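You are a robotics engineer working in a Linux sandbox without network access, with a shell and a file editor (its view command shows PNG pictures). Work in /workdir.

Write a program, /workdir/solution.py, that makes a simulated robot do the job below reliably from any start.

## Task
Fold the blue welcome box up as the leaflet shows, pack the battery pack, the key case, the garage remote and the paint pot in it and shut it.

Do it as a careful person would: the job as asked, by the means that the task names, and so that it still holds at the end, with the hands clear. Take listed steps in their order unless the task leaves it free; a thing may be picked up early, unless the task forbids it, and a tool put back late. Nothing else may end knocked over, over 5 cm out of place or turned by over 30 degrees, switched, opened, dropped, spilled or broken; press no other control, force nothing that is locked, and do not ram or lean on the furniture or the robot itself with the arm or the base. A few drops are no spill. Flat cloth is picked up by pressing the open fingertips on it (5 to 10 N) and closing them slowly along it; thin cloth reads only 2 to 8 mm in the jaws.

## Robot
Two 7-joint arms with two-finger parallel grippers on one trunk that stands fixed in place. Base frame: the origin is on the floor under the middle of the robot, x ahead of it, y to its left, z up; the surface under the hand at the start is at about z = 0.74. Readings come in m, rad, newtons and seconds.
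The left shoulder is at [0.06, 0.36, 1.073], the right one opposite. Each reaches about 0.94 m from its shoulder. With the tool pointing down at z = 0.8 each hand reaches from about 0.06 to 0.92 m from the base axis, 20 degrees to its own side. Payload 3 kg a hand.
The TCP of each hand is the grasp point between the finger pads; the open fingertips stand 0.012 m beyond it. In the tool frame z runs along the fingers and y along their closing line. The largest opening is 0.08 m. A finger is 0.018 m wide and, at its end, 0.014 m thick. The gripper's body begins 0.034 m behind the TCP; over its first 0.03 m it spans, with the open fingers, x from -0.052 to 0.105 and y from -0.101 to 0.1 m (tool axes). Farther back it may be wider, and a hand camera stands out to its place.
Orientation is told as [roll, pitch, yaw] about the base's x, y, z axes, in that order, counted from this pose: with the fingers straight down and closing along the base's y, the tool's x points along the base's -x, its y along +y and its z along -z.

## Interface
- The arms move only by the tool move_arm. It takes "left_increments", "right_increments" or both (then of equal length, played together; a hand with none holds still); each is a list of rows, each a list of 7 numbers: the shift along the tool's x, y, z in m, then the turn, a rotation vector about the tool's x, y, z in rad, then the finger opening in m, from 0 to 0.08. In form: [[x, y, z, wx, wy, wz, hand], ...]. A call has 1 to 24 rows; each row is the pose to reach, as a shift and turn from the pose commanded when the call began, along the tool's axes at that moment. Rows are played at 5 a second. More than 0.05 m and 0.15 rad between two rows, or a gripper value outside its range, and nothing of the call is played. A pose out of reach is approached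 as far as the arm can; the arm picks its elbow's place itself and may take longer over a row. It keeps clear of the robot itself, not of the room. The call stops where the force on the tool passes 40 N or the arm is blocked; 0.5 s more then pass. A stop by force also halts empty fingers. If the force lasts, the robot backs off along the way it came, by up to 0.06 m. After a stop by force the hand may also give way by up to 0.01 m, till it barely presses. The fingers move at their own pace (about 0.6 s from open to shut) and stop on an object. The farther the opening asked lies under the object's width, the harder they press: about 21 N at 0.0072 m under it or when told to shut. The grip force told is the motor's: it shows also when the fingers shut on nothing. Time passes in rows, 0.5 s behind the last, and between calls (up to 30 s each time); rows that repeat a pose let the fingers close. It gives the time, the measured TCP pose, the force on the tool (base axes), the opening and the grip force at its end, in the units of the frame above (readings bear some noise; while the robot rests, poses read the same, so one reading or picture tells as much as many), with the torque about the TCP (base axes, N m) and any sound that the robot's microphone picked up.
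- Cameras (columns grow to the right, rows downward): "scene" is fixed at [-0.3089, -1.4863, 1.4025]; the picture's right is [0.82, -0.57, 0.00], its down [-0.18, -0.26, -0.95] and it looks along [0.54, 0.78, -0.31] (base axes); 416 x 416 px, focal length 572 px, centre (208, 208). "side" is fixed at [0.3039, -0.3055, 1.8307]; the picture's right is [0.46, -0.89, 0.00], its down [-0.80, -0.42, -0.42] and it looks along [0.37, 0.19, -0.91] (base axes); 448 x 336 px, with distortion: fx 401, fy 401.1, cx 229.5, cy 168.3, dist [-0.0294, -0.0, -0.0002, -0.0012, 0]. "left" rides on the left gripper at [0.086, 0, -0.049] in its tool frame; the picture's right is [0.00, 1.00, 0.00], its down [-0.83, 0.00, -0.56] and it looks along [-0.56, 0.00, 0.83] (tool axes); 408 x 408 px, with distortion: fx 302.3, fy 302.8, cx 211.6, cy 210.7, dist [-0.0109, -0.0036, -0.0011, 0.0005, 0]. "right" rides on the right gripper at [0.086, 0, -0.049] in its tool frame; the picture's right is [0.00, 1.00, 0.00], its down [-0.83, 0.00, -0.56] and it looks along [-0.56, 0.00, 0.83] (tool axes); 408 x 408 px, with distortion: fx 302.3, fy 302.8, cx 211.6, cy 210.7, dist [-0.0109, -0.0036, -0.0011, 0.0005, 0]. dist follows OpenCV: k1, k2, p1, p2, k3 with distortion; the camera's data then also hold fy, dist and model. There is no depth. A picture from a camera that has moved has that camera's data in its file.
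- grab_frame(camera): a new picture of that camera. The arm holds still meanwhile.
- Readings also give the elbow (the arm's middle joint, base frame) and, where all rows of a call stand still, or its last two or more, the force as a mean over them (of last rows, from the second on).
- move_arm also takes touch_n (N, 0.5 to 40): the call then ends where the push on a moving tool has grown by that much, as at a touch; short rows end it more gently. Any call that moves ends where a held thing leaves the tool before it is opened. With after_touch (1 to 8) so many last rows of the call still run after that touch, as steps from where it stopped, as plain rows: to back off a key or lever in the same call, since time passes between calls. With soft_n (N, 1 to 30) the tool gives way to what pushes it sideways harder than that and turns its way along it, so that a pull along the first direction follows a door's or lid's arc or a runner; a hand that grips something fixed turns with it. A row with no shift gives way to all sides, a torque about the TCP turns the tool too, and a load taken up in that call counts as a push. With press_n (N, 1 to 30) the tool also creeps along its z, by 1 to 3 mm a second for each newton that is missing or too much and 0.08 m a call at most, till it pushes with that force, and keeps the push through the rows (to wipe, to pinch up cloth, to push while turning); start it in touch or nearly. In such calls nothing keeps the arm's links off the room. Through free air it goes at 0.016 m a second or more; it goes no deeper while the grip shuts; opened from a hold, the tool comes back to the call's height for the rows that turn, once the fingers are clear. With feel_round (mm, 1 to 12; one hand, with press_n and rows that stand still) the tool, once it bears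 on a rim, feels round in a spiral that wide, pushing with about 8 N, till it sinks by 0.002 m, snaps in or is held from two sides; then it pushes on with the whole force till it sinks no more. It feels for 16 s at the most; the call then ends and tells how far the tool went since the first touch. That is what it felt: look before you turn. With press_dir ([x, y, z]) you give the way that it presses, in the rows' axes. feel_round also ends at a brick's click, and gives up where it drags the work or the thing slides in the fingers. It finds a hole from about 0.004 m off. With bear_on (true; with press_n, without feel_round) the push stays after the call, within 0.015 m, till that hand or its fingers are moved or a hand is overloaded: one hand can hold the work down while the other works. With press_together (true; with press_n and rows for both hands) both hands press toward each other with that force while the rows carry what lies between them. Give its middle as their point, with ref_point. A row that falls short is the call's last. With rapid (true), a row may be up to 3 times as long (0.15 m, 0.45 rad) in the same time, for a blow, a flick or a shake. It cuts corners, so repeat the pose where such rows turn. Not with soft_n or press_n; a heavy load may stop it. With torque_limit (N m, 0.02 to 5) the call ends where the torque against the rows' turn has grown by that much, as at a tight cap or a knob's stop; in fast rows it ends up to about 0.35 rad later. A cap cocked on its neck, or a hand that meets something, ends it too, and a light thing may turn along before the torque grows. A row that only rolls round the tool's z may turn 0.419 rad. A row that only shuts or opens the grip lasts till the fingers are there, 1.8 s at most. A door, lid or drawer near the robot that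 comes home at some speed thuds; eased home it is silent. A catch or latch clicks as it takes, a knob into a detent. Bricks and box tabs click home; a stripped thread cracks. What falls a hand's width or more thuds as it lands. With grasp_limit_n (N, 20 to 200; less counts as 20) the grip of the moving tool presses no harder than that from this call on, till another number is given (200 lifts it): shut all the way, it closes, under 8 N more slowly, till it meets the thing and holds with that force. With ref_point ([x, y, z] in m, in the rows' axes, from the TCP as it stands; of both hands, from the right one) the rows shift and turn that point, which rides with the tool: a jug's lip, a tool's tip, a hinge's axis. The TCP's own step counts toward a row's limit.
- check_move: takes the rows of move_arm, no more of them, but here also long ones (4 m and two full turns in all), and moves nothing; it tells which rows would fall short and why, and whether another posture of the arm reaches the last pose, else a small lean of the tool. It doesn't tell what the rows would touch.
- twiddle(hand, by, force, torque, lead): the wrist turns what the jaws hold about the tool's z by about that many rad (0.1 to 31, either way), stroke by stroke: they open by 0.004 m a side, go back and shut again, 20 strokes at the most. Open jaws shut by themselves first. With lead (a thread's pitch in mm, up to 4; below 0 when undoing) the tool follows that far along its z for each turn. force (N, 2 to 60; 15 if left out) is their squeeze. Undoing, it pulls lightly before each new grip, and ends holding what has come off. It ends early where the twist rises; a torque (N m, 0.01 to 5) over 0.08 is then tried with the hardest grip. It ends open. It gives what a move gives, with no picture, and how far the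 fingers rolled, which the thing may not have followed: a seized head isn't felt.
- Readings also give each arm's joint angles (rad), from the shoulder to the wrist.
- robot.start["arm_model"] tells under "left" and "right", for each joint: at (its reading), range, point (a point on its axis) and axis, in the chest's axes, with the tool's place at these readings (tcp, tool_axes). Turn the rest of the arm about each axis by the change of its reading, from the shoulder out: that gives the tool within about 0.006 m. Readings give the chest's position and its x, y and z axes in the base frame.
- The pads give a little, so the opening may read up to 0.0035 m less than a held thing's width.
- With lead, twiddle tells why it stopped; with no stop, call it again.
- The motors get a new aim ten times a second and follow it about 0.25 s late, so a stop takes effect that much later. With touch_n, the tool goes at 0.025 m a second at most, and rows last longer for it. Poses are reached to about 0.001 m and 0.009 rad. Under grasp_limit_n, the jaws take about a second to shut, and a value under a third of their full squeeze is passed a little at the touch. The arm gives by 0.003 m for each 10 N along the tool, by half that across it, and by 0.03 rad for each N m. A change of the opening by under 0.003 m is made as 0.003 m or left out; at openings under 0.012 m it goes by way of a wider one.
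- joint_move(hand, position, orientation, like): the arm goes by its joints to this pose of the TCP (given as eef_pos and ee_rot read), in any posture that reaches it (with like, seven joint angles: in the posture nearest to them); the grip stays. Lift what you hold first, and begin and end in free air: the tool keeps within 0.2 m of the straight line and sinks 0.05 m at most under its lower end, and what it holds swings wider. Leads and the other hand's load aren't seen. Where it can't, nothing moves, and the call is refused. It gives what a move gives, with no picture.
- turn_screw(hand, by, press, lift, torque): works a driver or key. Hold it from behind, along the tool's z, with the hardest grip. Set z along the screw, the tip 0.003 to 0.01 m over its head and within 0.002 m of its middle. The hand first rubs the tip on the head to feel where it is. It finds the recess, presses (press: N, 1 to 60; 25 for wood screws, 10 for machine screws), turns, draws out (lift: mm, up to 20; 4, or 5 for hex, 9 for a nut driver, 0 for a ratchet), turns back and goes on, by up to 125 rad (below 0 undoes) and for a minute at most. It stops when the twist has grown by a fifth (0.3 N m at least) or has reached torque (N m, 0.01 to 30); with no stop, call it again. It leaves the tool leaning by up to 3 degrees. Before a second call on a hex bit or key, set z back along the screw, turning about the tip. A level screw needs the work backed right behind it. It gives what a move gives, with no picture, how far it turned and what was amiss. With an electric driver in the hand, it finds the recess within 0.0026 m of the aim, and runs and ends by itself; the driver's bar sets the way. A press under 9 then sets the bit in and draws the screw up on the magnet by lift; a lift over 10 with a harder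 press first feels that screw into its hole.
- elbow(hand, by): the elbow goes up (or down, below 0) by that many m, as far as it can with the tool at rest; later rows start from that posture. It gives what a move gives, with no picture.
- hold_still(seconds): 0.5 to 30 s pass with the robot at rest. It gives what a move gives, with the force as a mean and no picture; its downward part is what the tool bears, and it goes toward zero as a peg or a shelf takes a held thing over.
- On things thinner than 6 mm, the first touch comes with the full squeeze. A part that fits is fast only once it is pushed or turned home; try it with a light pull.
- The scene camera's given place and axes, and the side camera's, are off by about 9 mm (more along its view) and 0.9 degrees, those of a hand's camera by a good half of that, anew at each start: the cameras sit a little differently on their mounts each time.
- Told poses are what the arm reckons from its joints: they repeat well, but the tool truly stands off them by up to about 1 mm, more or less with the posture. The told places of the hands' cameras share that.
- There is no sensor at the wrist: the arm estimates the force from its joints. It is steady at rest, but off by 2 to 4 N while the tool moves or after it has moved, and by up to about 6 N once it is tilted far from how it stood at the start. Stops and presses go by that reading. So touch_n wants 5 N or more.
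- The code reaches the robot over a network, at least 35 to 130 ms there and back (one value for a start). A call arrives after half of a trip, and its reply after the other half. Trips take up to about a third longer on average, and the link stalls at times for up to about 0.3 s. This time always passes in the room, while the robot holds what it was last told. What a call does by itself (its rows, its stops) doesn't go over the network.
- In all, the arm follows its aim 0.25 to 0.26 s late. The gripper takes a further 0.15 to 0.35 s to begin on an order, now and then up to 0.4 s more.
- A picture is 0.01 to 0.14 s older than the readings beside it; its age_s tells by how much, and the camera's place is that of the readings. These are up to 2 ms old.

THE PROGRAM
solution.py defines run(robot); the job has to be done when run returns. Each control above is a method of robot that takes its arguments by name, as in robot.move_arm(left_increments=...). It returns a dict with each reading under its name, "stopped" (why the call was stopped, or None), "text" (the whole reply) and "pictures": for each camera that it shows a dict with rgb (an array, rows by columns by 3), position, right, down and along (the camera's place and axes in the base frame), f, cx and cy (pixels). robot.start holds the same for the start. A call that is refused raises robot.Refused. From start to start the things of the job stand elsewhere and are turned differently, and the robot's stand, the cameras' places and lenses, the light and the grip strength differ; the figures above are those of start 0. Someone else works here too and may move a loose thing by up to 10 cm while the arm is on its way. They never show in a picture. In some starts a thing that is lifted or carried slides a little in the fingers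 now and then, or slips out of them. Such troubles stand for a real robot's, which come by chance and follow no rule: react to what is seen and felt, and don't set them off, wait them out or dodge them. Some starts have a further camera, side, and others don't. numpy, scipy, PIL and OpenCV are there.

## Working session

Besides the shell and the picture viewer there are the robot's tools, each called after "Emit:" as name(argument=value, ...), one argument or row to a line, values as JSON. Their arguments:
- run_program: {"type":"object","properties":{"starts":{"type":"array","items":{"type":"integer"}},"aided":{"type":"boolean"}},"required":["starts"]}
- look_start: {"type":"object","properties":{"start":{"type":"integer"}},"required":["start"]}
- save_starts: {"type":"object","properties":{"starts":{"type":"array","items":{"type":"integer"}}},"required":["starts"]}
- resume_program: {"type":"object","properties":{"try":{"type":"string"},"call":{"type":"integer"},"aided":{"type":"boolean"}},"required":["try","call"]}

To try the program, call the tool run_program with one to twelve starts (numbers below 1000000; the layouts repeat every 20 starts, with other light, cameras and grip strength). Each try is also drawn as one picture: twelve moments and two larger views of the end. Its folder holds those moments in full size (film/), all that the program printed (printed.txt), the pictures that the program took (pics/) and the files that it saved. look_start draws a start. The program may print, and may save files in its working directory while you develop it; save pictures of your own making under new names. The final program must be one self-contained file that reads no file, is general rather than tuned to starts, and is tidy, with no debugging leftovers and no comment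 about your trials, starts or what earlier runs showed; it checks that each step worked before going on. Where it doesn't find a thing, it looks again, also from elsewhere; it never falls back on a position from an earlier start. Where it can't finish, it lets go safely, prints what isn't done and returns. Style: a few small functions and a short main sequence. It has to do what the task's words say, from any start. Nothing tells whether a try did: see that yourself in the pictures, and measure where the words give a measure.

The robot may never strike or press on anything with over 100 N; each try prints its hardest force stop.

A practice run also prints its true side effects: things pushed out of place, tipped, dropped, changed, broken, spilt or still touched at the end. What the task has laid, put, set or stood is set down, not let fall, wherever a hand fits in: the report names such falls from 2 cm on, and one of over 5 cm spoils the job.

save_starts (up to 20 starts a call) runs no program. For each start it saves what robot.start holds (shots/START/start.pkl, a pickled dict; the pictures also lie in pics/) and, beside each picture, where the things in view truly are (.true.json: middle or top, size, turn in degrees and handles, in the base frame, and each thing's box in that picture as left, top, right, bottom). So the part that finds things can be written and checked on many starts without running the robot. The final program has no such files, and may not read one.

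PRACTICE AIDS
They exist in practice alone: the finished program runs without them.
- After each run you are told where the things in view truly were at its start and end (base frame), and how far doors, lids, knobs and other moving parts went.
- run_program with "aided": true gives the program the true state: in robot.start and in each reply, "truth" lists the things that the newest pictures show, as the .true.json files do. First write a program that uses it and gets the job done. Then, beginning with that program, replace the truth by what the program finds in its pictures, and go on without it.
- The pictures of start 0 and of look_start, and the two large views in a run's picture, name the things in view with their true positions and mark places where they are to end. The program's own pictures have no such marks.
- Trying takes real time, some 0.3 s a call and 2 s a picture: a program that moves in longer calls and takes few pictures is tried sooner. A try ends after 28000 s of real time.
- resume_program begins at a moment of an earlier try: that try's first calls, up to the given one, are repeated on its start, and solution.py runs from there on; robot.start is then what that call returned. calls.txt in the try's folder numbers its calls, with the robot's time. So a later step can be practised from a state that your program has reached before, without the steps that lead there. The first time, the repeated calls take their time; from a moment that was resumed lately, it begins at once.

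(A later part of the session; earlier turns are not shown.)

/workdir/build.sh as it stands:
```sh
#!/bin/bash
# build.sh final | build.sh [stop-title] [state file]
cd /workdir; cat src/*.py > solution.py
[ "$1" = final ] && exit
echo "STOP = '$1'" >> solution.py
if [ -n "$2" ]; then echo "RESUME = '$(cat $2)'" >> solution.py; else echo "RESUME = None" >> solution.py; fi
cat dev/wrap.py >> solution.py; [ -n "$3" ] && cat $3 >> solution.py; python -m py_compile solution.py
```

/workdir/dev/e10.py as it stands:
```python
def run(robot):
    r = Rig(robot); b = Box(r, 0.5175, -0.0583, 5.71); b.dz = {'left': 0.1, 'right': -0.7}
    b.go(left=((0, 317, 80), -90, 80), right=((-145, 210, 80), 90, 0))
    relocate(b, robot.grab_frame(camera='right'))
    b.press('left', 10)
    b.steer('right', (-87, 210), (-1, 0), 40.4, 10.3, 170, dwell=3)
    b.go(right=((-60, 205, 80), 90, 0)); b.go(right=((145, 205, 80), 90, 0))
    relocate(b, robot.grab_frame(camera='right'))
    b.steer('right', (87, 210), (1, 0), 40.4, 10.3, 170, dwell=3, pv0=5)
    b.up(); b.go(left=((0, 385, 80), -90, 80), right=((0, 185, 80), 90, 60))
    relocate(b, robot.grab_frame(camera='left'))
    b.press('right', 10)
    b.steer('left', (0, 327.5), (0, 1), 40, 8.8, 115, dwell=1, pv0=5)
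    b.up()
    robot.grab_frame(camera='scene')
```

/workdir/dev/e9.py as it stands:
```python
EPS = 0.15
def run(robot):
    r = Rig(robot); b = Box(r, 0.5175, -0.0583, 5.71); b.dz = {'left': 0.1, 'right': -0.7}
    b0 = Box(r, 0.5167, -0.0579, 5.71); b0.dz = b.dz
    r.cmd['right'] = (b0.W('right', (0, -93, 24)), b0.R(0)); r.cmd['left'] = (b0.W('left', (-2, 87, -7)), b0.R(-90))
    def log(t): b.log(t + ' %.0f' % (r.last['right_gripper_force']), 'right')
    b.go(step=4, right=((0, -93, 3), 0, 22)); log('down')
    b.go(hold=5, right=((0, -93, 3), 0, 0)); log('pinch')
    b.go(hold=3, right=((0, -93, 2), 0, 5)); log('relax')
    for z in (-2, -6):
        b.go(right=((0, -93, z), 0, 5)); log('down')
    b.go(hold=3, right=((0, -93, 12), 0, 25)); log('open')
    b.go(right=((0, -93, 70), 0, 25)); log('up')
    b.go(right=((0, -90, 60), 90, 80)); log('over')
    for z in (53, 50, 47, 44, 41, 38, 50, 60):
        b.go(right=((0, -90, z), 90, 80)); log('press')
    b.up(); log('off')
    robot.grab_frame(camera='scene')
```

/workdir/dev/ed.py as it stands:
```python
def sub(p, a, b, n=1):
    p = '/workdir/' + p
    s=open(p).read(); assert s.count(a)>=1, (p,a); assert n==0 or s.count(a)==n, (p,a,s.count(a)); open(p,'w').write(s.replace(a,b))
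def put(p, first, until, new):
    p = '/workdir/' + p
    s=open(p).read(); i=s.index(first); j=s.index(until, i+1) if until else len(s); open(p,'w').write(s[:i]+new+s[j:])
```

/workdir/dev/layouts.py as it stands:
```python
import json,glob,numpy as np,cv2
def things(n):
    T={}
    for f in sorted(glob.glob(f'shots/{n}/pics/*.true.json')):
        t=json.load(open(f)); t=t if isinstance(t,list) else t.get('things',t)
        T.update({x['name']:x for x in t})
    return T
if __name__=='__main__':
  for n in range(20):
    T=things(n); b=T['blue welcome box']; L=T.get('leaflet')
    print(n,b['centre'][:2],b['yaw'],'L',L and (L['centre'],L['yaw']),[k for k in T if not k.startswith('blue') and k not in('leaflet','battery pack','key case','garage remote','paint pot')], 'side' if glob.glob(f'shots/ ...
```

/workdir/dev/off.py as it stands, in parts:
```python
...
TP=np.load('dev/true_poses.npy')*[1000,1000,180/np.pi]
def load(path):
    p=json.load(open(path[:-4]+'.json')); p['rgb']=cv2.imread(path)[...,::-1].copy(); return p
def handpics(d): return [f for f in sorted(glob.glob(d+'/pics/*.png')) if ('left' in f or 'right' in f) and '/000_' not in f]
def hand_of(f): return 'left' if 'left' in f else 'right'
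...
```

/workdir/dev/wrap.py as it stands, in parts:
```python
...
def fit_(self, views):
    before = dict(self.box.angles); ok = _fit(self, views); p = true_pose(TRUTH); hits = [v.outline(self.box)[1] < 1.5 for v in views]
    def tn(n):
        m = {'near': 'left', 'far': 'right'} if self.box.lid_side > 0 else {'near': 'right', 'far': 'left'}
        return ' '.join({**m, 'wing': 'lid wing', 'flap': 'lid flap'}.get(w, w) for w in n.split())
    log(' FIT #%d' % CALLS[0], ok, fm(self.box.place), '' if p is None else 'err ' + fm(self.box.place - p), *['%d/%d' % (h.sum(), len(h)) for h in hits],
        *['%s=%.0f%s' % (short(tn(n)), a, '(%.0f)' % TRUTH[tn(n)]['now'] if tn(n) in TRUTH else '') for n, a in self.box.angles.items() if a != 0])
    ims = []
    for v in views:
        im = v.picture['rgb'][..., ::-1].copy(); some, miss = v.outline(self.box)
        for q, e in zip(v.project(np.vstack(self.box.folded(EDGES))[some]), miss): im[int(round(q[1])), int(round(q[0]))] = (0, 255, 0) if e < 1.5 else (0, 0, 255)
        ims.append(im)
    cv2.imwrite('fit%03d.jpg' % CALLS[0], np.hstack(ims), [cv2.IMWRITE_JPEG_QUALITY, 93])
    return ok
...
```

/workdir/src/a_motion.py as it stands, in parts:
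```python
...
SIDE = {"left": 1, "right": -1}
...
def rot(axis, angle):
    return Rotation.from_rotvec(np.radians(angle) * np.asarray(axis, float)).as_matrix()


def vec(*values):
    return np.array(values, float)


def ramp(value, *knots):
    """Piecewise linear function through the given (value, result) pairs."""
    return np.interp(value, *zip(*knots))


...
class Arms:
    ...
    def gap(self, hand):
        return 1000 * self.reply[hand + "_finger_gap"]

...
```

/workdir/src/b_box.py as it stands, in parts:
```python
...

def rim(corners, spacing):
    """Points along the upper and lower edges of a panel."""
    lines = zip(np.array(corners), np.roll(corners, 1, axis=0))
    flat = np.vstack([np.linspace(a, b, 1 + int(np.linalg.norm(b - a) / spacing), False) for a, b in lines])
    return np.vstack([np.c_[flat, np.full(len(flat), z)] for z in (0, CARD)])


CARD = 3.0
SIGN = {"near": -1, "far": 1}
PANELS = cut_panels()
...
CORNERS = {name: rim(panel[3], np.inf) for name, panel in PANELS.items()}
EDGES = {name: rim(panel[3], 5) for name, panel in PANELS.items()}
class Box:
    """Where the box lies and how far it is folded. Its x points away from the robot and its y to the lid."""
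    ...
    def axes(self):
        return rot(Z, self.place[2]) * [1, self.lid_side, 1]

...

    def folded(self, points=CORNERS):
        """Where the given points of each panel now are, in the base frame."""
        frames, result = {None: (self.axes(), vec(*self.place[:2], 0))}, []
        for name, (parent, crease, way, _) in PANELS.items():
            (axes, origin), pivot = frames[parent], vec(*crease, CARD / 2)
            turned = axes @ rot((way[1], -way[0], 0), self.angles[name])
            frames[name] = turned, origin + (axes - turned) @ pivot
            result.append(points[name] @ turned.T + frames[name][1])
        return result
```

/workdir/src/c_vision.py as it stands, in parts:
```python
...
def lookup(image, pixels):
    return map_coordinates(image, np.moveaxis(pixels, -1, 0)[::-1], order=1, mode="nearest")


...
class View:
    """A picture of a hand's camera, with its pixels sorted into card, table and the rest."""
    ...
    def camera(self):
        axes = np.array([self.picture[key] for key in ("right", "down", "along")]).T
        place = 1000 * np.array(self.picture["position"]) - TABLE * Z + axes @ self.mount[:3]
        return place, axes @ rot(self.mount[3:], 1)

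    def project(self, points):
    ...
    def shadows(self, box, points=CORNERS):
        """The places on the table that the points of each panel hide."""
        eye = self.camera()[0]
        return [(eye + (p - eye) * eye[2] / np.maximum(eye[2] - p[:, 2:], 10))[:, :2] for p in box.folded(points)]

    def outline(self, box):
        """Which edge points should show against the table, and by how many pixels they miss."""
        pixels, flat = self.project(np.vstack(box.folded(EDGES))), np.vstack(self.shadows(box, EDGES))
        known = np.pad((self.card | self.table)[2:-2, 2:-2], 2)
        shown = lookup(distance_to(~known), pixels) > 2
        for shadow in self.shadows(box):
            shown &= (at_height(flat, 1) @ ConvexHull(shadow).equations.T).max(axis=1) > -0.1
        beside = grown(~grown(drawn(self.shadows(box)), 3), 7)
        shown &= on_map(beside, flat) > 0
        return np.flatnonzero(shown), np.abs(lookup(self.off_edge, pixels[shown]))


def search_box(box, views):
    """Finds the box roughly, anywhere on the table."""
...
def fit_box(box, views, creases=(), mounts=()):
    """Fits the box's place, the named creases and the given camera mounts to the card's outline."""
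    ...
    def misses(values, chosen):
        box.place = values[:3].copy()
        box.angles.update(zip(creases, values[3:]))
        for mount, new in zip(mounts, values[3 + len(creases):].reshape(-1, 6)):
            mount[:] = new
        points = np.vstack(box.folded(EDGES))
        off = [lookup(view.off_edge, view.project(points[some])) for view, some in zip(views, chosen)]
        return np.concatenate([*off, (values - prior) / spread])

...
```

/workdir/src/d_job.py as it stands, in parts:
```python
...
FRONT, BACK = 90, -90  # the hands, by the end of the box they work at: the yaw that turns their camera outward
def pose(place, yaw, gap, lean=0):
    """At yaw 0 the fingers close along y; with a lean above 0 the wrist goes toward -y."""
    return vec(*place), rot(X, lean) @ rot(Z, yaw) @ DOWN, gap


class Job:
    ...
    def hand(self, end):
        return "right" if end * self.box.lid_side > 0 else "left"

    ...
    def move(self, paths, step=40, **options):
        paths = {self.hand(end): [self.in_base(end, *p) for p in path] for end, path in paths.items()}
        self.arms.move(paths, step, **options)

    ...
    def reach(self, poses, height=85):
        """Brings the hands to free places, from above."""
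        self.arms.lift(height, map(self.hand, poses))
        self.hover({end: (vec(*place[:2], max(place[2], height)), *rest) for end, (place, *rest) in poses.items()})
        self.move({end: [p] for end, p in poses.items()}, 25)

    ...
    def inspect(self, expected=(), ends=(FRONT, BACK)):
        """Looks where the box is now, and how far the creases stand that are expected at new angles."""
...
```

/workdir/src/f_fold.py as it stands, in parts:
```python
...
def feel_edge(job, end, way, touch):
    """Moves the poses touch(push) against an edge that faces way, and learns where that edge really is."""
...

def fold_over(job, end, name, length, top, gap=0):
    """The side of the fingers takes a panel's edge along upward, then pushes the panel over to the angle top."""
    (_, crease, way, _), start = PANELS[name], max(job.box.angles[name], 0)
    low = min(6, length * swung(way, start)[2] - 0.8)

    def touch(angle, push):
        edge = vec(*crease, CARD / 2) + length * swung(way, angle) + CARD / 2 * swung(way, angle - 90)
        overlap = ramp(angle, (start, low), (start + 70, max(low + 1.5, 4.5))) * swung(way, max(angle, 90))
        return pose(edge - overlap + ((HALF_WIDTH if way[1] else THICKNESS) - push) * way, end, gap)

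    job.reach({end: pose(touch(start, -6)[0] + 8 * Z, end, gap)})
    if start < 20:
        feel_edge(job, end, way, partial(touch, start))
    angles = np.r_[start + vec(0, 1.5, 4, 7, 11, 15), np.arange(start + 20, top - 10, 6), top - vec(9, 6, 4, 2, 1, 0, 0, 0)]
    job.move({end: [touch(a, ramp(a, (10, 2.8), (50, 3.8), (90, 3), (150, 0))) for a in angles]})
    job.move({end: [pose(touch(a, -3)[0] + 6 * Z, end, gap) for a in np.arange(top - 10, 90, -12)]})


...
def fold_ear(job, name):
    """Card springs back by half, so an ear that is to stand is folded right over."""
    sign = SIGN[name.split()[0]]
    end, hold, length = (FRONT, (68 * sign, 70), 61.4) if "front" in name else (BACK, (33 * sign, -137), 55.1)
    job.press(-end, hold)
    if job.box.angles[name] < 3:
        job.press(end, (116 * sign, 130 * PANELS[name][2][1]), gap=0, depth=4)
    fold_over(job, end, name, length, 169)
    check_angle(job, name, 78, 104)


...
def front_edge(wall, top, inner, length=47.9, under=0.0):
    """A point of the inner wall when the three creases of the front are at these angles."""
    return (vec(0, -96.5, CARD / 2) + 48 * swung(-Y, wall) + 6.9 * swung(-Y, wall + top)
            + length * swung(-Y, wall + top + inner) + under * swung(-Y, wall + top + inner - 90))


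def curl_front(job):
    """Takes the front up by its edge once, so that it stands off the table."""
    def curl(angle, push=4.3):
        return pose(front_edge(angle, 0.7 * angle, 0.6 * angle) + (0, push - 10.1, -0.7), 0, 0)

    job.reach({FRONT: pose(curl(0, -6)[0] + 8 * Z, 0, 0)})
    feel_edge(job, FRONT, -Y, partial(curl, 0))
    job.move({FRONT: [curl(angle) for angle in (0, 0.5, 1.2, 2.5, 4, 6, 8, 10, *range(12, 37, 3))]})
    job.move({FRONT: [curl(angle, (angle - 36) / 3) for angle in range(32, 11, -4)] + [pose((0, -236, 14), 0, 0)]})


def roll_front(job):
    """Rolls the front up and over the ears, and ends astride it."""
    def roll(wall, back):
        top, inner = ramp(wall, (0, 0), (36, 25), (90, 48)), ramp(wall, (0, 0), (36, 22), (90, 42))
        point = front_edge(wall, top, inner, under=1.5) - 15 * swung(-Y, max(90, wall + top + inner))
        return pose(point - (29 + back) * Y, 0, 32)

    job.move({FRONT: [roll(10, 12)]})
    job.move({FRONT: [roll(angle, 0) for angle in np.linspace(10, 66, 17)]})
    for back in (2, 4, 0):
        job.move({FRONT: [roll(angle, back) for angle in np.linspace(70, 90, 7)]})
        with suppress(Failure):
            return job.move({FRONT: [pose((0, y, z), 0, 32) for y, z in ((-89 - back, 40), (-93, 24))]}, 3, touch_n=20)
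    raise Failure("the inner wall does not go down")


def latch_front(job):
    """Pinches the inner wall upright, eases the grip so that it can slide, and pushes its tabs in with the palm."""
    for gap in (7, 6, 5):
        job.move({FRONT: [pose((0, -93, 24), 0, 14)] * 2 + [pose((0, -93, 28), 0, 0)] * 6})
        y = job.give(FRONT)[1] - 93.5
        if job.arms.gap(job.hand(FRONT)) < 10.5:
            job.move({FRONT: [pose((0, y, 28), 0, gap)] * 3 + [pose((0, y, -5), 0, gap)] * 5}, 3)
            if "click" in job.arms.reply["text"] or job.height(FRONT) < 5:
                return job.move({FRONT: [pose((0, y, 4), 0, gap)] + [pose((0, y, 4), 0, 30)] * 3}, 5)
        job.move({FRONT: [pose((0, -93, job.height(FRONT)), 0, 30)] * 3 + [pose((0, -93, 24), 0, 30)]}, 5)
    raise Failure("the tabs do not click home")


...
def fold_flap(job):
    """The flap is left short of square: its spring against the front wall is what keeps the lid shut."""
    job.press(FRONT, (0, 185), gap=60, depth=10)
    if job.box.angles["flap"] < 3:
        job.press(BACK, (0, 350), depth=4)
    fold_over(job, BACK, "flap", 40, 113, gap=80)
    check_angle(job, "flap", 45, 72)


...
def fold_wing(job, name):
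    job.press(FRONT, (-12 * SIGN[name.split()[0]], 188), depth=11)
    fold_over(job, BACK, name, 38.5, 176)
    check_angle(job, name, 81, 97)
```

```bash
cd /workdir && grep -n "def over" -A22 dev/lib5.py | cut -c1-220; grep -n "flap" dev/e9.py dev/e10.py dev/lib[3-8].py dev/e2[01].py| head -20 | cut -c1-240; grep -h "lf=" runs/01[67]_start8/log.txt runs/028_start8/log.txt | head -14 | cut -c1-150; grep -h -B1 "lw=" runs/022_start8/log.txt | tail -22 | cut -c1-150
```

```text
15:def over(robot, r, b, sg, top=170, dwell=2):
16-    h = 'left'; u = np.array([sg, 0, 0.]); H = np.array([sg * 87, 296, 1.5])
17-    def C(th, pre=0):
18-        c, sn = cs(th)
19-        p = H + 1.5 * (u * sn - Z * c) + (38.5 * (u * c + Z * sn) - 7 * Z if th < 90 else 31.5 * (u * c + Z * sn))
20-        return p + (14 - pre) * u - Z * np.interp(th, [120, 170], [0, 4])
21-    b.go(left=((sg * 146, 296, 60), -90, 0), right=((-sg * 12, 188, 70), 90, 80)); trim(r)
22-    relocate(b, robot.grab_frame(camera='left'))
23-    b.go(left=((sg * 146, 296, 8), -90, 0), right=((-sg * 12, 188, 8), 90, 80)); b.go(step=4, left=((sg * 146, 296, 2), -90, 0), right=((-sg * 12, 188, -8), 90, 80)); b.log('hold', 'right')
24-    b.path(h, [C(13, -2), C(13, 1), C(14, 3)]); b.log('edge', h)
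25-    for seg in np.array_split(np.linspace(18, top, 24), 6):
26-        b.path(h, [C(t, np.interp(t, [20, 50, 120, 160], [4, 6, 4, 0])) for t in seg]); b.log('arc %d' % seg[-1], h)
27-    b.path(h, [b.at(h)] * dwell + [C(t) + 3 * Z for t in range(top - 10, 90, -12)] + [C(90, -5) + 30 * Z]); b.log('free', h)
28-    b.up(70)
dev/lib3.py:1:PARENT = {'inner wall': 'wall top', 'wall top': 'front wall', 'lid': 'back wall', 'lid flap': 'lid', 'left lid wing': 'lid', 'right lid wing': 'lid', 'left back ear': 'left side', 'left front ear': 'left side', 'right back ear
dev/lib7.py:1:def flap_over(robot, r, b, top=165, dwell=1):
dev/lib7.py:8:    b.path(h, [C(t) for t in np.linspace(50, top, 16)] + [C(top)] * dwell); b.log('flap', h)
arc 30 t231 -0,369,18 d -0.0,3.9,0.7 F 2,11,0 g79.9 lf=25.2
arc 60 t233 -0,355,31 d 0.2,2.9,3.6 F -2,13,11 g79.9 lf=55.9
arc 78 t234 0,345,36 d 0.3,0.8,4.5 F -3,7,13 g79.9 lf=75.8
arc 90 t235 -0,337,36 d 0.2,-0.0,4.8 F -3,4,15 g79.9 lf=88.5
arc 102 t236 -0,329,36 d 0.2,-1.4,4.3 F -3,2,13 g79.9 lf=101.5
arc 108 t237 0,325,36 d 0.1,-1.0,3.5 F 0,1,9 g79.9 lf=107.3
arc 115 t238 0,321,36 d 0.2,-1.0,2.7 F -0,1,8 g79.9 lf=113.3
free t240 0,326,63 d -0.7,-0.6,0.3 F 1,1,0 g79.9 lf=58.4
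press dz -0.1 t245 -0,312,-6 d 0.3,-0.2,8.8 F -6,5,27 g79.9 lbe=90.9 ls=88.8 lf=58.4 rbe=89.2 rs=88.8 wt=85.2 | box [0.518, -0.058, 0.742] 6 0
push t291 -0,355,1 d 0.6,0.1,0.2 F 2,1,0 g79.9 lf=66.1
push t293 0,345,1 d 0.8,0.2,1.1 F 2,2,-2 g79.9 lf=80.9
push t294 -0,340,1 d 1.0,0.3,0.4 F 0,2,-1 g79.9 lf=88.4
edge t294 0,335,1 d 0.9,1.6,0.5 F 2,7,2 g79.9 lf=93.3
lift 9 t296 0,333,34 d 0.9,1.3,0.9 F 0,6,0 g79.9 l=6.3 lf=83.6
back t276 0,-93,6 d -0.5,-0.7,0.6 F -5,-6,10 g9.1 llw=-0 l=0 | box [0.519, -0.059, 0.742] 5 0
unpin t278 -101,245,60 d -0.5,-0.7,-1.1 F -0,2,-0 g79.9 llw=8.5 | box [0.519, -0.057, 0.741] 6 0
--
hold t286 12,188,-8 d -2.0,1.5,11.3 F -6,-4,21 g79.0 | box [0.52, -0.056, 0.742] 6 0
edge t287 -136,296,2 d -1.5,0.6,0.1 F -3,1,2 g0.0 llw=9.9 | box [0.52, -0.055, 0.742] 6 0
arc 37 t289 -127,296,17 d -2.6,1.8,-1.6 F -7,5,-1 g0.0 llw=29.2 | box [0.521, -0.055, 0.742] 5 0
arc 64 t290 -113,296,29 d -3.1,1.8,0.3 F -8,4,2 g0.0 llw=56.1 | box [0.522, -0.055, 0.742] 5 0
arc 90 t291 -97,296,33 d -1.2,0.6,0.8 F -3,3,3 g0.0 llw=86.4
arc 117 t293 -84,296,30 d -1.0,0.3,1.6 F -2,1,3 g0.0 llw=110.4
arc 143 t294 -75,296,20 d 1.1,0.0,2.3 F 1,-0,6 g0.0 llw=138.1
arc 170 t295 -70,296,4 d 2.3,-0.1,3.0 F 4,-0,6 g0.0 llw=169.9
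free t298 -107,296,63 d -0.1,0.6,0.3 F 1,0,-1 g0.0 llw=88.1
--
hold t304 -12,188,-8 d -2.5,1.1,11.0 F -9,-6,25 g78.7 | box [0.521, -0.055, 0.742] 5 0
edge t305 136,296,2 d 2.6,0.3,2.4 F 8,-0,1 g0.0 rlw=11.7 | box [0.521, -0.054, 0.742] 5 0
arc 37 t306 127,296,17 d 3.8,1.0,3.0 F 11,3,-1 g0.0 rlw=35.4 | box [0.522, -0.054, 0.742] 6 0
arc 64 t308 113,296,29 d 2.6,1.1,4.4 F 10,2,5 g0.0 rlw=65.3
arc 90 t309 97,296,33 d 1.2,0.4,2.8 F 5,2,3 g0.0 rlw=94.5
arc 117 t310 84,296,30 d 1.5,0.4,2.3 F 5,1,2 g0.0 rlw=117.4
arc 143 t312 75,296,20 d -0.5,0.1,3.1 F 0,2,7 g0.0 rlw=142.8
arc 170 t313 70,296,4 d -0.9,-0.3,2.7 F 0,1,5 g0.0 rlw=171.9
free t316 108,296,63 d -0.8,0.4,1.6 F 0,-0,-0 g0.0 rlw=89.6
```

```bash
cd /workdir && head -14 runs/016_start8/log.txt | cut -c1-150; tail -32 runs/016_start8/solution.py | cut -c1-200
```

```text
pose 0.5170 -0.0579 5.64
press dz 0.1 t182 0,317,-7 d -0.1,-0.7,10.0 F -6,1,30 g79.9 lbe=90.9 ls=88.9 rbe=89.2 rs=88.9 wt=85.3 | box [0.517, -0.058, 0.742] 6 0
edge t184 -135,210,1 d -0.5,0.2,2.0 F -3,-1,2 g0.0 iw=93.9 | box [0.517, -0.058, 0.741] 6 0
edge t185 -133,210,1 d -0.4,0.2,2.3 F -2,-3,2 g0.0 
edge t186 -130,210,1 d -1.0,-0.3,2.2 F -3,-3,2 g0.0 
edge t187 -129,210,1 d -0.2,-0.1,2.1 F -2,-2,2 g0.0 
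arc 30 t189 -125,210,20 d -0.6,-0.6,2.3 F -1,-2,-1 g0.0 | box [0.517, -0.058, 0.742] 6 0
arc 60 t190 -114,210,34 d -0.2,-0.0,2.2 F -2,0,-1 g0.0 
arc 78 t192 -104,210,38 d -0.5,0.4,1.9 F -2,-0,0 g0.0 
arc 90 t192 -98,210,39 d 0.1,-0.3,2.0 F -2,-0,-0 g0.0 
arc 116 t194 -80,210,37 d -0.1,0.2,1.4 F -2,-1,-1 g0.0 
arc 143 t195 -63,210,25 d -0.6,0.6,2.0 F -3,-1,-0 g0.0 
arc 170 t196 -53,210,6 d -0.5,0.2,2.0 F -1,0,2 g0.0 
free t200 -82,210,62 d -0.2,-0.9,2.0 F -1,-0,1 g0.0 
        pv = np.interp(t, [100, 135], [pv0, 0])
        return C(t, pre if t < 90 else pv, pv) - Z * np.interp(t, [120, 170], [0, 4])
    s.go(**{h: (C(0, -6, 0) + 8 * Z, None, None)})
    s.path(h, [C(0, -6, 0) + 3 * Z, C(0, -6, 0), C(0, -4, 0), C(0, -1, 0), C(0, pre / 2, 0), C(0, pre, 0)]); s.log('edge', h)
    for k in range(3):
        d = dev(s, h) @ u
        if d > 1.5: break
        pre += min(2.5, (2.2 - d) * 1.3); s.path(h, [C(0, pre, 0)]); s.log('edge', h)
    for seg in ((1.5, 4, 7, 11, 15, 20, 25, 30), (36, 42, 48, 54, 60), (66, 72, 78), (84, 90)):
        s.path(h, [on(t) for t in seg]); s.log('arc %d' % seg[-1], h)
    if top > 90:
        for seg in np.array_split(np.linspace(90, top, int(np.ceil((top - 90) / 7)) + 1)[1:], 3):
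            s.path(h, [on(t) for t in seg]); s.log('arc %d' % seg[-1], h)
        s.path(h, [on(top)] * dwell)
    back = [C(t, -3, -3) for t in np.arange(top - 10, 100, -12)] or [C(top, 0, 0), C(top, -3, -3)]
    s.path(h, back + [back[-1] + 8 * Z, back[-1] + 20 * Z]); s.log('free', h)
Box.steer = steer
def run(robot):
    r = Rig(robot); b = Box(r, 0.5175, -0.0583, 5.71); b.dz = {'left': 0.1, 'right': -0.7}
    b.go(left=((0, 317, 80), -90, 80), right=((-145, 210, 80), 90, 0))
    relocate(b, robot.grab_frame(camera='right'))
    b.press('left', 10)
    b.steer('right', (-87, 210), (-1, 0), 40.4, 10.3, 170, dwell=3)
    b.go(right=((-60, 205, 80), 90, 0)); b.go(right=((145, 205, 80), 90, 0))
    relocate(b, robot.grab_frame(camera='right'))
    b.steer('right', (87, 210), (1, 0), 40.4, 10.3, 170, dwell=3, pv0=5)
    b.up(); b.go(left=((0, 385, 80), -90, 80), right=((0, 185, 80), 90, 60))
    relocate(b, robot.grab_frame(camera='left'))
    b.press('right', 10)
    b.steer('left', (0, 327.5), (0, 1), 40, 8.8, 115, dwell=1, pv0=5)
    b.up()
    robot.grab_frame(camera='scene')
```

```bash
cd /workdir && python - <<'E'
exec(open('dev/ed.py').read())
sub('src/f_fold.py', 'def fold_over(job, end, name, length, top, gap=0):', 'def fold_over(job, end, name, length, push, top, gap=0):')
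sub('src/f_fold.py', '(10, 2.8), (50, 3.8)', '(10, push), (50, push + 1)')
sub('src/f_fold.py', 'fold_over(job, end, name, length, 169)', 'fold_over(job, end, name, length, 2.8, 169)')
sub('src/f_fold.py', '"flap", 40, 113', '"flap", 39.5, 4.8, 113')
sub('src/f_fold.py', 'name, 38.5, 176', 'name, 38.5, 4.5, 176')
sub('src/f_fold.py', '70), 61.4)', '70), 60)')
sub('src/f_fold.py', '-137), 55.1)', '-137), 55)')
put('src/f_fold.py', 'def curl_front', 'def roll_front', '''def curl_front(job):
    """Takes the front up by its edge once, so that a finger will fit under it."""
    def curl(angle, push):
        return pose(front_edge(angle, 0.7 * angle, 0.6 * angle) + (0, push - 10.1, -0.7), 0, 0)

    job.reach({FRONT: pose(curl(0, -6)[0] + 8 * Z, 0, 0)})
    feel_edge(job, FRONT, -Y, partial(curl, 0))
    job.move({FRONT: [curl(a, ramp(a, (10, 4.3), (27, 7), (36, 5))) for a in (0, 0.5, 1.2, 2.5, 4, 6, 8, 10, *range(12, 37, 3))]})
    job.move({FRONT: [curl(angle, (angle - 36) / 3) for angle in range(32, 11, -4)] + [curl(12, -15)]})
    job.box.angles["wall top"] = 10
    job.inspect({"front wall": 10}, [FRONT])


''')
sub('src/f_fold.py', '    job.move({FRONT: [roll(10, 12)]})\n', '    job.reach({FRONT: roll(10, 12)})\n')
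sub('src/f_fold.py', '    curl_front(job)\n', '''    for _ in range(3):
        if job.box.angles["front wall"] < 6:
            curl_front(job)
''')
sub('src/f_fold.py', 'if job.arms.gap(job.hand(FRONT)) < 10.5:', 'if 7.5 < job.arms.gap(job.hand(FRONT)) < 10.5:')
E
./build.sh '' runs/042_start8/state187.txt
```

```text
(no output)
```

Emit:
resume_program(
  try="042_start8",
  call=187,
  aided=true,
)

```text
start 8: the program ran to its end; ended at 400 s after 75 calls; force stops 1, the hardest at 40 N; side effects: none; picture: runs/043_start8/film.png
truly, at the start (base frame, m): blue welcome box middle [0.51, -0.053, 0.741], turned 5.0 degrees; battery pack middle [0.555, 0.378, 0.748], turned 77.0 degrees; blue welcome box inside top [0.51, -0.052, 0.743], turned 5.0 degrees; key case middle [0.606, -0.316, 0.749], turned -86.0 degrees; garage remote middle [0.548, -0.416, 0.748], turned 29.0 degrees; paint pot middle [0.714, 0.418, 0.75], turned -119.0 degrees; blue welcome box lid middle [0.489, 0.182, 0.741], turned to 0.0 degrees (shut 90.0, open 0.0); blue welcome box right lid wing middle [0.595, 0.195, 0.741], turned to 0.0 degrees (shut 90.0, open 0.0); blue welcome box lid flap middle [0.48, 0.293, 0.741], turned to 0.0 degrees (shut 90.0, open 0.0); blue welcome box left lid wing middle [0.384, 0.176, 0.741], turned to 0.0 degrees (shut 90.0, open 0.0); blue welcome box back wall middle [0.5, 0.067, 0.741], turned to -0.0 degrees (shut 90.0, open 0.0); blue welcome box inner wall middle [0.526, -0.228, 0.741], turned to 0.0 degrees (shut 90.0, open 0.0); blue welcome box right back ear middle [0.615, 0.077, 0.741], turned to 0.0 degrees (shut 90.0, open 0.0); blue welcome box wall top middle [0.524, -0.201, 0.741], turned to -0.0 degrees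 (shut 90.0, open 0.0); blue welcome box front wall middle [0.521, -0.174, 0.741], turned to -0.0 degrees (shut 90.0, open 0.0); blue welcome box left front ear middle [0.406, -0.186, 0.741], turned to -0.0 degrees (shut 90.0, open 0.0)
truly, at the end (base frame, m): blue welcome box middle [0.554, -0.084, 0.742], turned 2.0 degrees; battery pack middle [0.555, 0.378, 0.748], turned 77.0 degrees; blue welcome box inside top [0.554, -0.083, 0.743], turned 2.0 degrees; key case middle [0.659, -0.383, 0.749], turned -90.0 degrees; garage remote middle [0.548, -0.416, 0.748], turned 29.0 degrees; paint pot middle [0.714, 0.418, 0.75], turned -119.0 degrees; blue welcome box lid middle [0.546, 0.152, 0.741], turned to 0.0 degrees (shut 90.0, open 0.0); blue welcome box back wall middle [0.55, 0.036, 0.742], turned to -0.0 degrees (shut 90.0, open 0.0); blue welcome box left lid wing middle [0.46, 0.152, 0.76], turned to 91.3 degrees (shut 90.0, open 0.0); blue welcome box left back ear middle [0.486, 0.007, 0.766], turned to 88.7 degrees (shut 90.0, open 0.0); blue welcome box right back ear middle [0.616, 0.014, 0.766], turned to 83.5 degrees (shut 90.0, open 0.0); blue welcome box right lid wing middle [0.652, 0.159, 0.744], turned to 8.7 degrees (shut 90.0, open 0.0); blue welcome box lid flap middle [0.543, 0.254, 0.758], turned to 58.1 degrees (shut 90.0, open 0.0); blue welcome box left side middle [0.462, -0.087, 0.766], turned to 89.0 degrees (shut 90.0, open 0.0); blue welcome box right side middle [0.646, -0.081, 0.766], turned to 89.0 degrees (shut 90.0, open 0.0); blue welcome box inner wall middle [0.557, -0.174, 0.766], turned to 91.1 degrees (shut 90.0, open 0.0)
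truly, parts that move: blue welcome box lid turns from 90 (shut) to 0 (open) degrees: 0 at the start, -0.3 to 1.5 on the way, 0 at the end; blue welcome box right lid wing turns from 90 (shut) to 0 (open) degrees: 0 at the start, 0 to 35.8 on the way, 8.7 at the end; blue welcome box lid flap turns from 90 (shut) to 0 (open) degrees: 0 at the start, 0 to 111.9 on the way, 58.1 at the end; blue welcome box left lid wing turns from 90 (shut) to 0 (open) degrees: 0 at the start, 0 to 172 on the way, 91.3 at the end; blue welcome box back wall turns from 90 (shut) to 0 (open) degrees: -0 at the start, -0.1 to 0.6 on the way, -0 at the end; blue welcome box inner wall turns from 90 (shut) to 0 (open) degrees: 0 at the start, -1.4 to 110.5 on the way, 91.1 at the end; blue welcome box right back ear turns from 90 (shut) to 0 (open) degrees: 0 at the start, 0 to 89.4 on the way, 83.5 at the end; blue welcome box wall top turns from 90 (shut) to 0 (open) degrees: -0 at the start, -0 to 88.1 on the way, 88.1 at the end
Not done: fold the far wing, pack the battery pack, pack the key case, pack the garage remote, pack the paint pot, crease the back wall, shut the lid
```

```bash
cd /workdir && d=$(ls -d runs/* | tail -1); echo $d; cat $d/log.txt | grep -v " hover \| lift " | cut -c1-150 | head -150
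```

```text
runs/043_start8
== #187 t277 fold the flap off 0.0,0.0,-0.1 0.2,-3.0,-1.0 elbows 0.00,0.00 j6 0.00,0.00
  #189 reach R[0,182,7 d0.4,0.0,-0.1 F-1,-2,2 g60] iw=92
  #190 press R[0,182,-8 d1.5,0.6,10.1 F-5,-8,22 g60]
  #193 press L[-0,350,-1 d0.1,0.3,4.2 F-2,2,8 g80]
  #197 feel_edge L[-0,382,1 d0.5,-0.1,0.5 F1,-0,-0 g80]
  #198 feel_edge L[0,380,1 d0.4,0.1,0.3 F2,0,-1 g80]
  #199 feel_edge L[0,374,1 d0.0,0.8,-0.0 F1,3,-0 g80]
  #200 feel_edge L[0,373,1 d0.1,2.2,-0.0 F1,6,-1 g80]
  #202 fold_over L[-0,321,34 d0.5,-0.9,4.5 F-2,1,9 g80] lf=110 lf=112
  #203 fold_over L[0,339,43 d-0.0,0.3,0.3 F1,-1,2 g80] lf=58
 FIT #208 True 549.1,-83.0,3.1  176/181 216/222 fw=86(89) wt=86(88) iw=94(92) lf=63(58) ls=92(89) lfe=86(90) lbe=85 rs=92 rfe=87(90) rbe=88
== #208 t306 crease the wings off 0.1,-1.0,0.1 0.2,-3.0,-0.9 elbows 0.35,0.37 j6 0.23,0.68
  #211 crack_wings R[0,-96,5 d-0.3,0.1,0.3 F-2,-0,0 g9] iw=93
  #214 press L[101,244,-7 d0.9,-0.3,10.1 F-5,4,23 g80]
  #215 crack_wings R[23,-96,64 d-0.8,0.3,0.5 F-0,2,-2 g9] l=2 rlw=36 @570.2,-84.9,3.2
  #216 crack_wings R[0,-96,5 d0.1,-0.7,1.1 F-0,-3,1 g9] l=0 rlw=0 @551.4,-86.5,2.8
  #220 press L[-101,244,-7 d0.5,0.7,9.8 F-8,6,28 g80]
  #221 crack_wings R[-23,-96,64 d-0.3,0.4,0.1 F-1,-1,1 g9] llw=36 @530.9,-87.5,2.6
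  #222 crack_wings R[0,-96,5 d-0.0,-1.0,1.7 F-1,-5,3 g9] iw=94 llw=-0 @551.6,-86.9,2.6
  #223 crack_wings R[0,-96,5 d-0.3,0.3,0.7 F-2,-1,1 g40] wt=85
 FIT #228 True 549.9,-84.3,2.7  175/183 165/210 fw=86(89) wt=86(85) iw=94(94) lf=62(58) ls=92(89) lfe=86(90) lbe=85 rs=92 rfe=87(90) rbe=88 rlw=12(9)
  #231 seat_front R[0,-94,38 d1.2,1.8,12.3 F-8,-0,32 g80] iw=91 wt=88
  #232 seat_front R[0,-94,55 d-0.3,0.2,-0.3 F-1,-1,1 g80]
== #232 t353 fold the near wing off 0.1,-1.0,0.0 0.2,-3.0,-0.9 elbows 0.33,0.35 j6 0.14,0.31
  #236 press R[12,185,-9 d0.8,1.2,10.8 F-9,-6,23 g80] @552.4,-85.5,2.8
  #239 feel_edge L[-145,295,1 d0.3,0.8,-0.1 F-0,1,-0 g0]
  #240 feel_edge L[-143,295,1 d0.0,0.7,0.3 F-0,1,-0 g0]
  #241 feel_edge L[-138,295,1 d0.6,-0.0,0.5 F-1,1,0 g0]
  #242 feel_edge L[-136,295,1 d-0.2,0.2,0.0 F-2,1,1 g0]
  #243 feel_edge L[-135,295,1 d-0.8,0.6,0.0 F-4,1,1 g0]
  #244 feel_edge L[-133,295,1 d-1.3,1.0,0.0 F-5,1,2 g0] @552.7,-84.8,2.5
  #245 feel_edge L[-132,295,1 d-2.0,1.4,0.1 F-6,3,2 g0]
  #247 fold_over L[-62,295,5 d2.0,0.6,2.0 F2,0,5 g0] llw=120 @553.3,-84.8,2.0 llw=172
  #248 fold_over L[-98,295,42 d0.2,0.3,-0.2 F0,2,1 g0] llw=92
 FIT #253 True 551.6,-83.1,1.8  170/172 203/213 fw=86(89) wt=86(88) iw=94(91) lf=62(58) ls=92(89) lfe=86(90) lbe=86 llw=96(91) rs=92 rfe=87(90) rbe=88
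== #253 t387 fold the far wing off 5.6,-0.7,0.0 0.2,-3.0,-1.1 elbows 0.33,0.34 j6 0.03,0.62
  #256 press R[-12,185,-9 d0.6,1.0,11.1 F-7,-8,23 g80]
!! #257 stopped in row 5 (right hand): the force on the tool passed its limit at 40 N (the readings are from after the stop); the commanded pose is no
!! #258 stopped in row 1 (right hand): the arm was blocked (hand on something outside); the commanded pose is now the measured one
  #258 let_go L[119,298,104 d0.0,0.0,0.0 F0,0,-2 g46] @554.3,-84.3,2.0 the left forearm leant on something, up to 19 N stopped in row 1 (right hand): 
!! #259 a pose is out of the right hand's reach
  #259 let_go R[-11,186,2 d0.0,0.0,0.0 F-1,-1,1 g80] right hand out of reach, approached as far as the arm can: row 1 (row 1: the arm would meet the o
!! #261 a pose is out of the right hand's reach
!! #262 a pose is out of the right hand's reach
== END #262 t400 elbows 0.33,0.20
```

```bash
cd /workdir && grep "#25[789]" runs/043_start8/log.txt | cut -c1-420; ls runs/043_start8/film
```

```text
!! #257 stopped in row 5 (right hand): the force on the tool passed its limit at 40 N (the readings are from after the stop); the commanded pose is now the measured one
  #257 hover L[126,297,103 d0.0,0.0,0.0 F0,1,-0 g0] the left forearm leant on something, up to 34 N stopped in row 5 (right hand): the force on the tool passed its limit at 40 N (the readings are from after the stop); the commanded pose is now the me
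!! #258 stopped in row 1 (right hand): the arm was blocked (hand on something outside); the commanded pose is now the measured one
  #258 let_go L[119,298,104 d0.0,0.0,0.0 F0,0,-2 g46] @554.3,-84.3,2.0 the left forearm leant on something, up to 19 N stopped in row 1 (right hand): the arm was blocked (hand on something outside); the commanded pose is now the measured one
!! #259 a pose is out of the right hand's reach
  #259 let_go R[-11,186,2 d0.0,0.0,0.0 F-1,-1,1 g80] right hand out of reach, approached as far as the arm can: row 1 (row 1: the arm would meet the other arm; short by 0.011 m and 0.0 rad)
00_175s.png
01_187s.png
02_208s.png
03_220s.png
04_234s.png
05_263s.png
06_277s.png
07_310s.png
08_330s.png
09_348s.png
10_387s.png
11_400s.png
```

View /workdir/runs/043_start8/film.png

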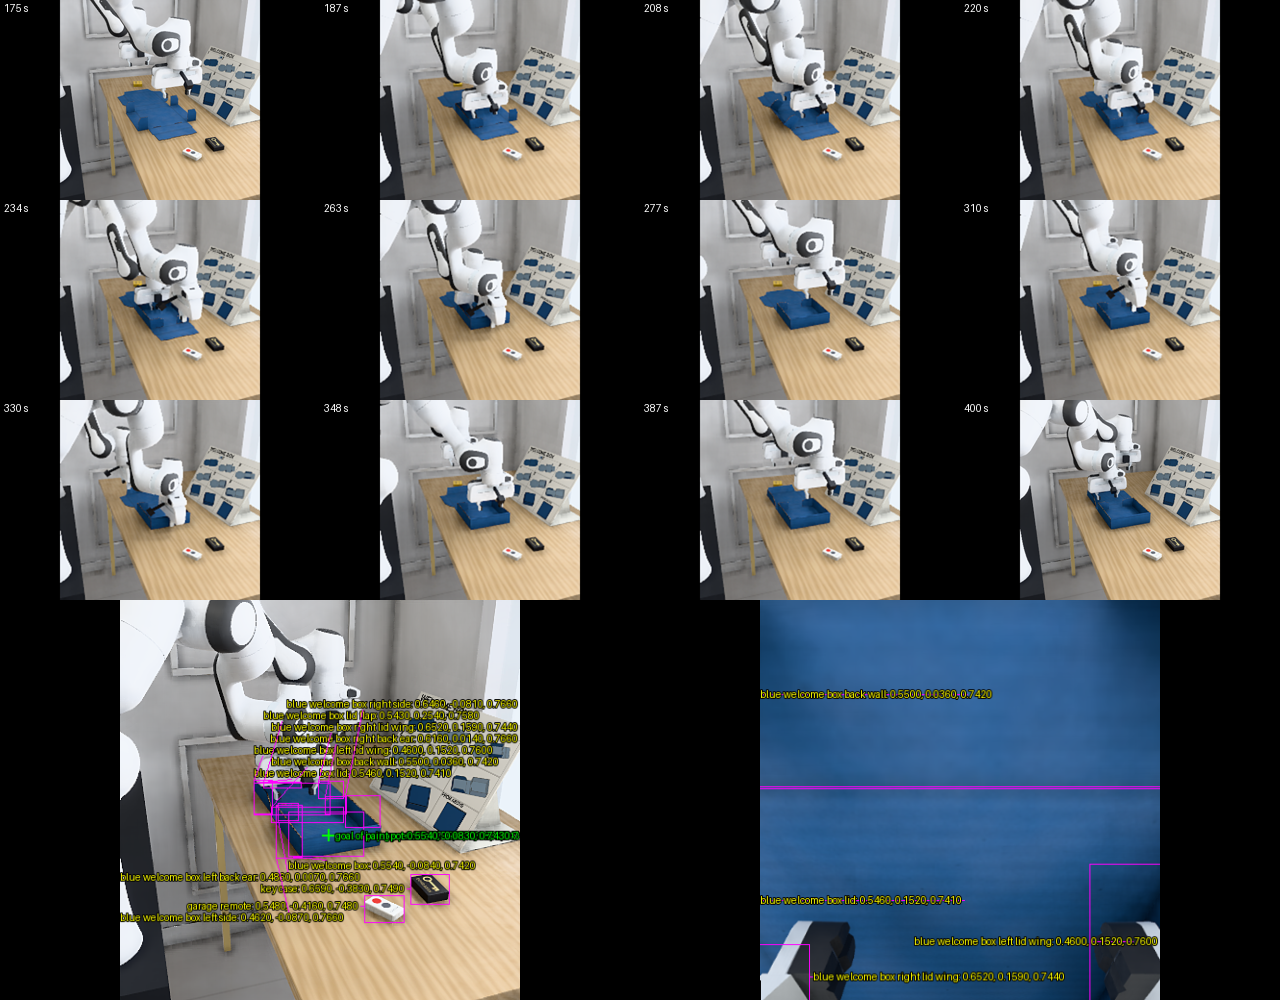

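```bash
cd /workdir && cat dev/off.py tmp/t3.py; python - <<'E'
import pickle,glob
s=pickle.load(open(sorted(glob.glob('shots/*/start.pkl'))[0],'rb'))
print(s['arm_model']['left']); print([k for k in s if 'chest' in k], s['left_joint angles'], s['left_elbow'])
E
```

```text
import sys,glob,json,time; sys.path.insert(0,'dev')
exec(''.join(open(f).read() for f in sorted(glob.glob('src/*.py'))))
from layouts import things
np.set_printoptions(suppress=True,precision=2,linewidth=200)
TP=np.load('dev/true_poses.npy')*[1000,1000,180/np.pi]
def load(path):
    p=json.load(open(path[:-4]+'.json')); p['rgb']=cv2.imread(path)[...,::-1].copy(); return p
def handpics(d): return [f for f in sorted(glob.glob(d+'/pics/*.png')) if ('left' in f or 'right' in f) and '/000_' not in f]
def hand_of(f): return 'left' if 'left' in f else 'right'
def overlay(v,box=None):
    im=v.picture['rgb'][...,::-1].copy(); m=im.copy(); m[v.card]=(255,0,0); m[v.table]=(0,160,0); m[v.yellow]=(0,255,255); m[v.red]=(0,0,255)
    if box is not None:
        some,miss=v.outline(box)
        for p,e in zip(v.project(np.vstack(box.folded(EDGES))[some]),miss): cv2.circle(im,tuple(int(round(c)) for c in p),1,(0,255,0) if e<1.5 else (0,0,255),-1)
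    return im,m
exec(open('dev/off.py').read())
for n in (20,22,23,24,26,27,29,30,32,33,35,37):
    fs=handpics(f'runs/033_start{n}'); M={h:np.zeros(6) for h in SIDE}; t=time.time()
    V=[View(load(f),M[hand_of(f)]) for f in fs]; b=Box(); search_box(b,V[:4]); tp=TP[n%20].copy(); tp[2]=(tp[2]+90)%180-90
    q=fit_box(b,V,mounts=list(M.values())); P=np.vstack(b.folded(EDGES)); r=[lookup(v.off_edge,v.project(P[s[m<4]])) for v in V for s,m in [v.outline(b)]]
    print(n,b.place-tp,np.array([x.mean() for x in q]),'bias',np.array([x.mean() for x in r]).round(1),'age',np.array([v.picture['age_s'] for v in V[4:]]),round(time.time()-t,1))
    p0=b.place.copy(); o=[]
    for v in V[4:]: b.place=p0.copy(); fit_box(b,[v]); o.append((b.place-p0).round(1))
    print('     ',*o)
{'at': [0.22794, -0.17645, 0.10542, 2.4213, 0.02409, 0.89658, 0.31608], 'range': [[-2.86234, 2.86234], [-1.72788, 1.72788], [-2.86234, 2.86234], [0.10472, 3.03687], [-2.86234, 2.86234], [-0.57596, 3.12414], [-3.64774, 2.07694]], 'point': [[0.06, 0.36, 0.0], [0.06, 0.36, 0.0], [0.006, 0.3725, 0.3111], [0.0827, 0.3458, 0.3255], [0.4159, 0.2345, 0.15], [0.4159, 0.2345, 0.15], [0.4995, 0.207, 0.0429]], 'axis': [[0.0, 0.0, -1.0], [0.226, 0.9741, 0.0], [0.171, -0.0397, -0.9845], [0.3256, 0.9453, 0.0185], [-0.7419, 0.2433, 0.6248], [0.3114, 0.9503, -0.0004], [0.0007, 0.0002, 1.0]], 'slides': [False, False, False, False, False, False, False], 'tcp': [0.4994, 0.207, -0.0571], 'tool_axes': [[-1.0, 0.0006, 0.0007], [0.0007, 1.0, -0.0002], [-0.0007, -0.0002, -1.0]]}
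['chest position', 'chest axes'] [0.229, -0.176, 0.105, 2.421, 0.024, 0.897, 0.316] [0.0829, 0.3461, 1.398]
```

```bash
cd /workdir && cat > tmp/t5.py <<'E'
exec(open('dev/off.py').read())
from multiprocessing import Pool
def one(a):
    d,n=a
    fs=handpics(d)[:8]; M={h:np.zeros(6) for h in SIDE}
    V=[View(load(f),M[hand_of(f)]) for f in fs]; b=Box(); search_box(b,V[:4]); tp=TP[n%20].copy(); tp[2]=(tp[2]+90)%180-90
    q=fit_box(b,V,mounts=list(M.values())); return np.r_[b.place-tp, np.mean(np.concatenate(q))]
A=[(f'runs/033_start{n}',n) for n in (20,22,23,24,26,27,29,30,32,33,35,37)]+[('runs/037_start8',8)]
R=np.array(Pool(4).map(one,A)); print(R.T); print('mean',R.mean(0),'std',R.std(0))
E
python tmp/t5.py; cp -r src tmp/src_bak; python - <<'E'
exec(open('dev/ed.py').read())
put('src/b_box.py','def rim(','CARD = 3.0','''def rim(corners, spacing):
    """Points along the edges of a polygon that lies on the table."""
    lines = zip(np.array(corners), np.roll(corners, 1, axis=0))
    flat = np.vstack([np.linspace(a, b, 1 + int(np.linalg.norm(b - a) / spacing), False) for a, b in lines])
    return np.c_[flat, np.full(len(flat), CARD / 2)]


''')
put('src/b_box.py','    def folded(',None,'''    def folded(self, points=CORNERS, eye=1000 * Z):
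        """Where the given points of each panel now are in the base frame, on the face that the eye sees."""
        frames, result = {None: (self.axes(), vec(*self.place[:2], 0))}, []
        for name, (parent, crease, way, _) in PANELS.items():
            (axes, origin), pivot = frames[parent], vec(*crease, CARD / 2)
            turned, hinge = axes @ rot((way[1], -way[0], 0), self.angles[name]), origin + axes @ pivot
            frames[name] = turned, hinge - turned @ pivot
            face = CARD / 2 * np.clip((eye - hinge) @ turned[:, 2] / 10, -1, 1)
            result.append(hinge + (points[name] - pivot + face * Z) @ turned.T)
        return result
''')
sub('src/c_vision.py','for p in box.folded(points)]','for p in box.folded(points, eye)]')
sub('src/c_vision.py','''    def outline(self, box):''','''    def edges(self, box):
        return self.project(np.vstack(box.folded(EDGES, self.camera()[0])))

    def outline(self, box):''')
sub('src/c_vision.py','self.project(np.vstack(box.folded(EDGES))), np.vstack','self.edges(box), np.vstack')
sub('src/c_vision.py','''        points = np.vstack(box.folded(EDGES))
        off = [lookup(view.off_edge, view.project(points[some])) for''','''        off = [lookup(view.off_edge, view.edges(box)[some]) for''')
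sub('dev/wrap.py','v.project(np.vstack(self.box.folded(EDGES))[some])','v.edges(self.box)[some]')
E
time python tmp/t5.py
```

```text
[[ 0.28 -0.41  0.82 -0.06  0.94 -0.33  0.46 -0.67  0.7   0.08 -1.03  0.4  -0.94]
 [ 1.45  1.11  0.55 -0.24  1.1   0.69 -0.02 -0.08  0.18  0.19  0.08  0.29  1.35]
 [ 0.06  0.04  0.07  0.09  0.11  0.15  0.01  0.06 -0.06  0.1   0.06 -0.04 -0.08]
 [ 0.98  0.99  0.98  0.99  0.95  0.98  0.99  0.99  0.99  0.99  0.97  1.    0.95]]
mean [0.02 0.51 0.04 0.98] std [0.63 0.55 0.07 0.01]
[[ 0.18 -0.44  0.76 -0.49  0.64 -0.3   0.44 -0.95  0.84  0.01 -0.97  0.34 -0.93]
 [ 1.53  1.23  0.49 -0.08  0.84  0.61  0.06 -0.29  0.26  0.34  0.4   0.42  0.97]
 [ 0.08  0.05  0.08  0.03  0.03  0.19 -0.01  0.1  -0.06  0.12  0.06 -0.02 -0.06]
 [ 0.98  0.99  0.99  0.99  0.95  0.93  0.99  0.99  0.99  1.    0.97  0.99  0.96]]
mean [-0.07  0.52  0.05  0.98] std [0.63 0.5  0.07 0.02]
real	1m0.295s
user	1m58.708s
sys	0m0.801s
```

```bash
cd /workdir && cat > tmp/t6.py <<'E'
exec(open('dev/off.py').read())
import pickle,zlib,base64
fs=handpics('runs/037_start8')[:8]; M={h:np.zeros(6) for h in SIDE}
V=[View(load(f),M[hand_of(f)]) for f in fs]; b=Box(); search_box(b,V[:4]); fit_box(b,V,mounts=list(M.values()))
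for st,d in (('037_start8/state123','runs/037_start8'),('043_start8/state253','runs/043_start8'),('043_start8/state232','runs/043_start8')):
    S=pickle.loads(zlib.decompress(base64.b64decode(open(f'runs/{st}.txt').read()))); b.__dict__.update(S['box'])
    fs=handpics(d); k={'3':{'123':fs[18:20],'253':fs[-2:]},'2':{'232':fs[2:4]}}[st[-1]][st[-3:]]
    V=[View(load(f),M[hand_of(f)]) for f in k]; t=time.time()
    for _ in range(2): q=fit_box(b,V,[n for n,a in b.angles.items() if a])
    print(k,b.place,[(h.sum(),len(h)) for h in q],{n:round(a) for n,a in b.angles.items() if a},(time.time()-t)/2)
E
python tmp/t6.py
```

```text
['runs/037_start8/pics/125_left.png', 'runs/037_start8/pics/148_right.png'] [541.14 -78.7    3.36] [(np.int64(214), 244), (np.int64(297), 303)] {'near front ear': 90, 'near back ear': 87, 'far front ear': 90, 'far back ear': 86} 0.2741802930831909
['runs/043_start8/pics/295_right.png', 'runs/043_start8/pics/296_left.png'] [551.68 -83.55   1.84] [(np.int64(169), 172), (np.int64(207), 210)] {'front wall': 87, 'wall top': 86, 'inner wall': 94, 'flap': 59, 'near side': 88, 'near front ear': 86, 'near back ear': 86, 'near wing': 91, 'far side': 89, 'far front ear': 87, 'far back ear': 88, 'far wing': 10} 0.43597447872161865
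['runs/043_start8/pics/246_left.png', 'runs/043_start8/pics/267_right.png'] [549.52 -84.06   3.16] [(np.int64(216), 220), (np.int64(154), 181)] {'front wall': 87, 'wall top': 86, 'inner wall': 94, 'flap': 58, 'near side': 88, 'near front ear': 86, 'near back ear': 85, 'far side': 89, 'far front ear': 87, 'far back ear': 88, 'far wing': 0} 0.4680584669113159
```

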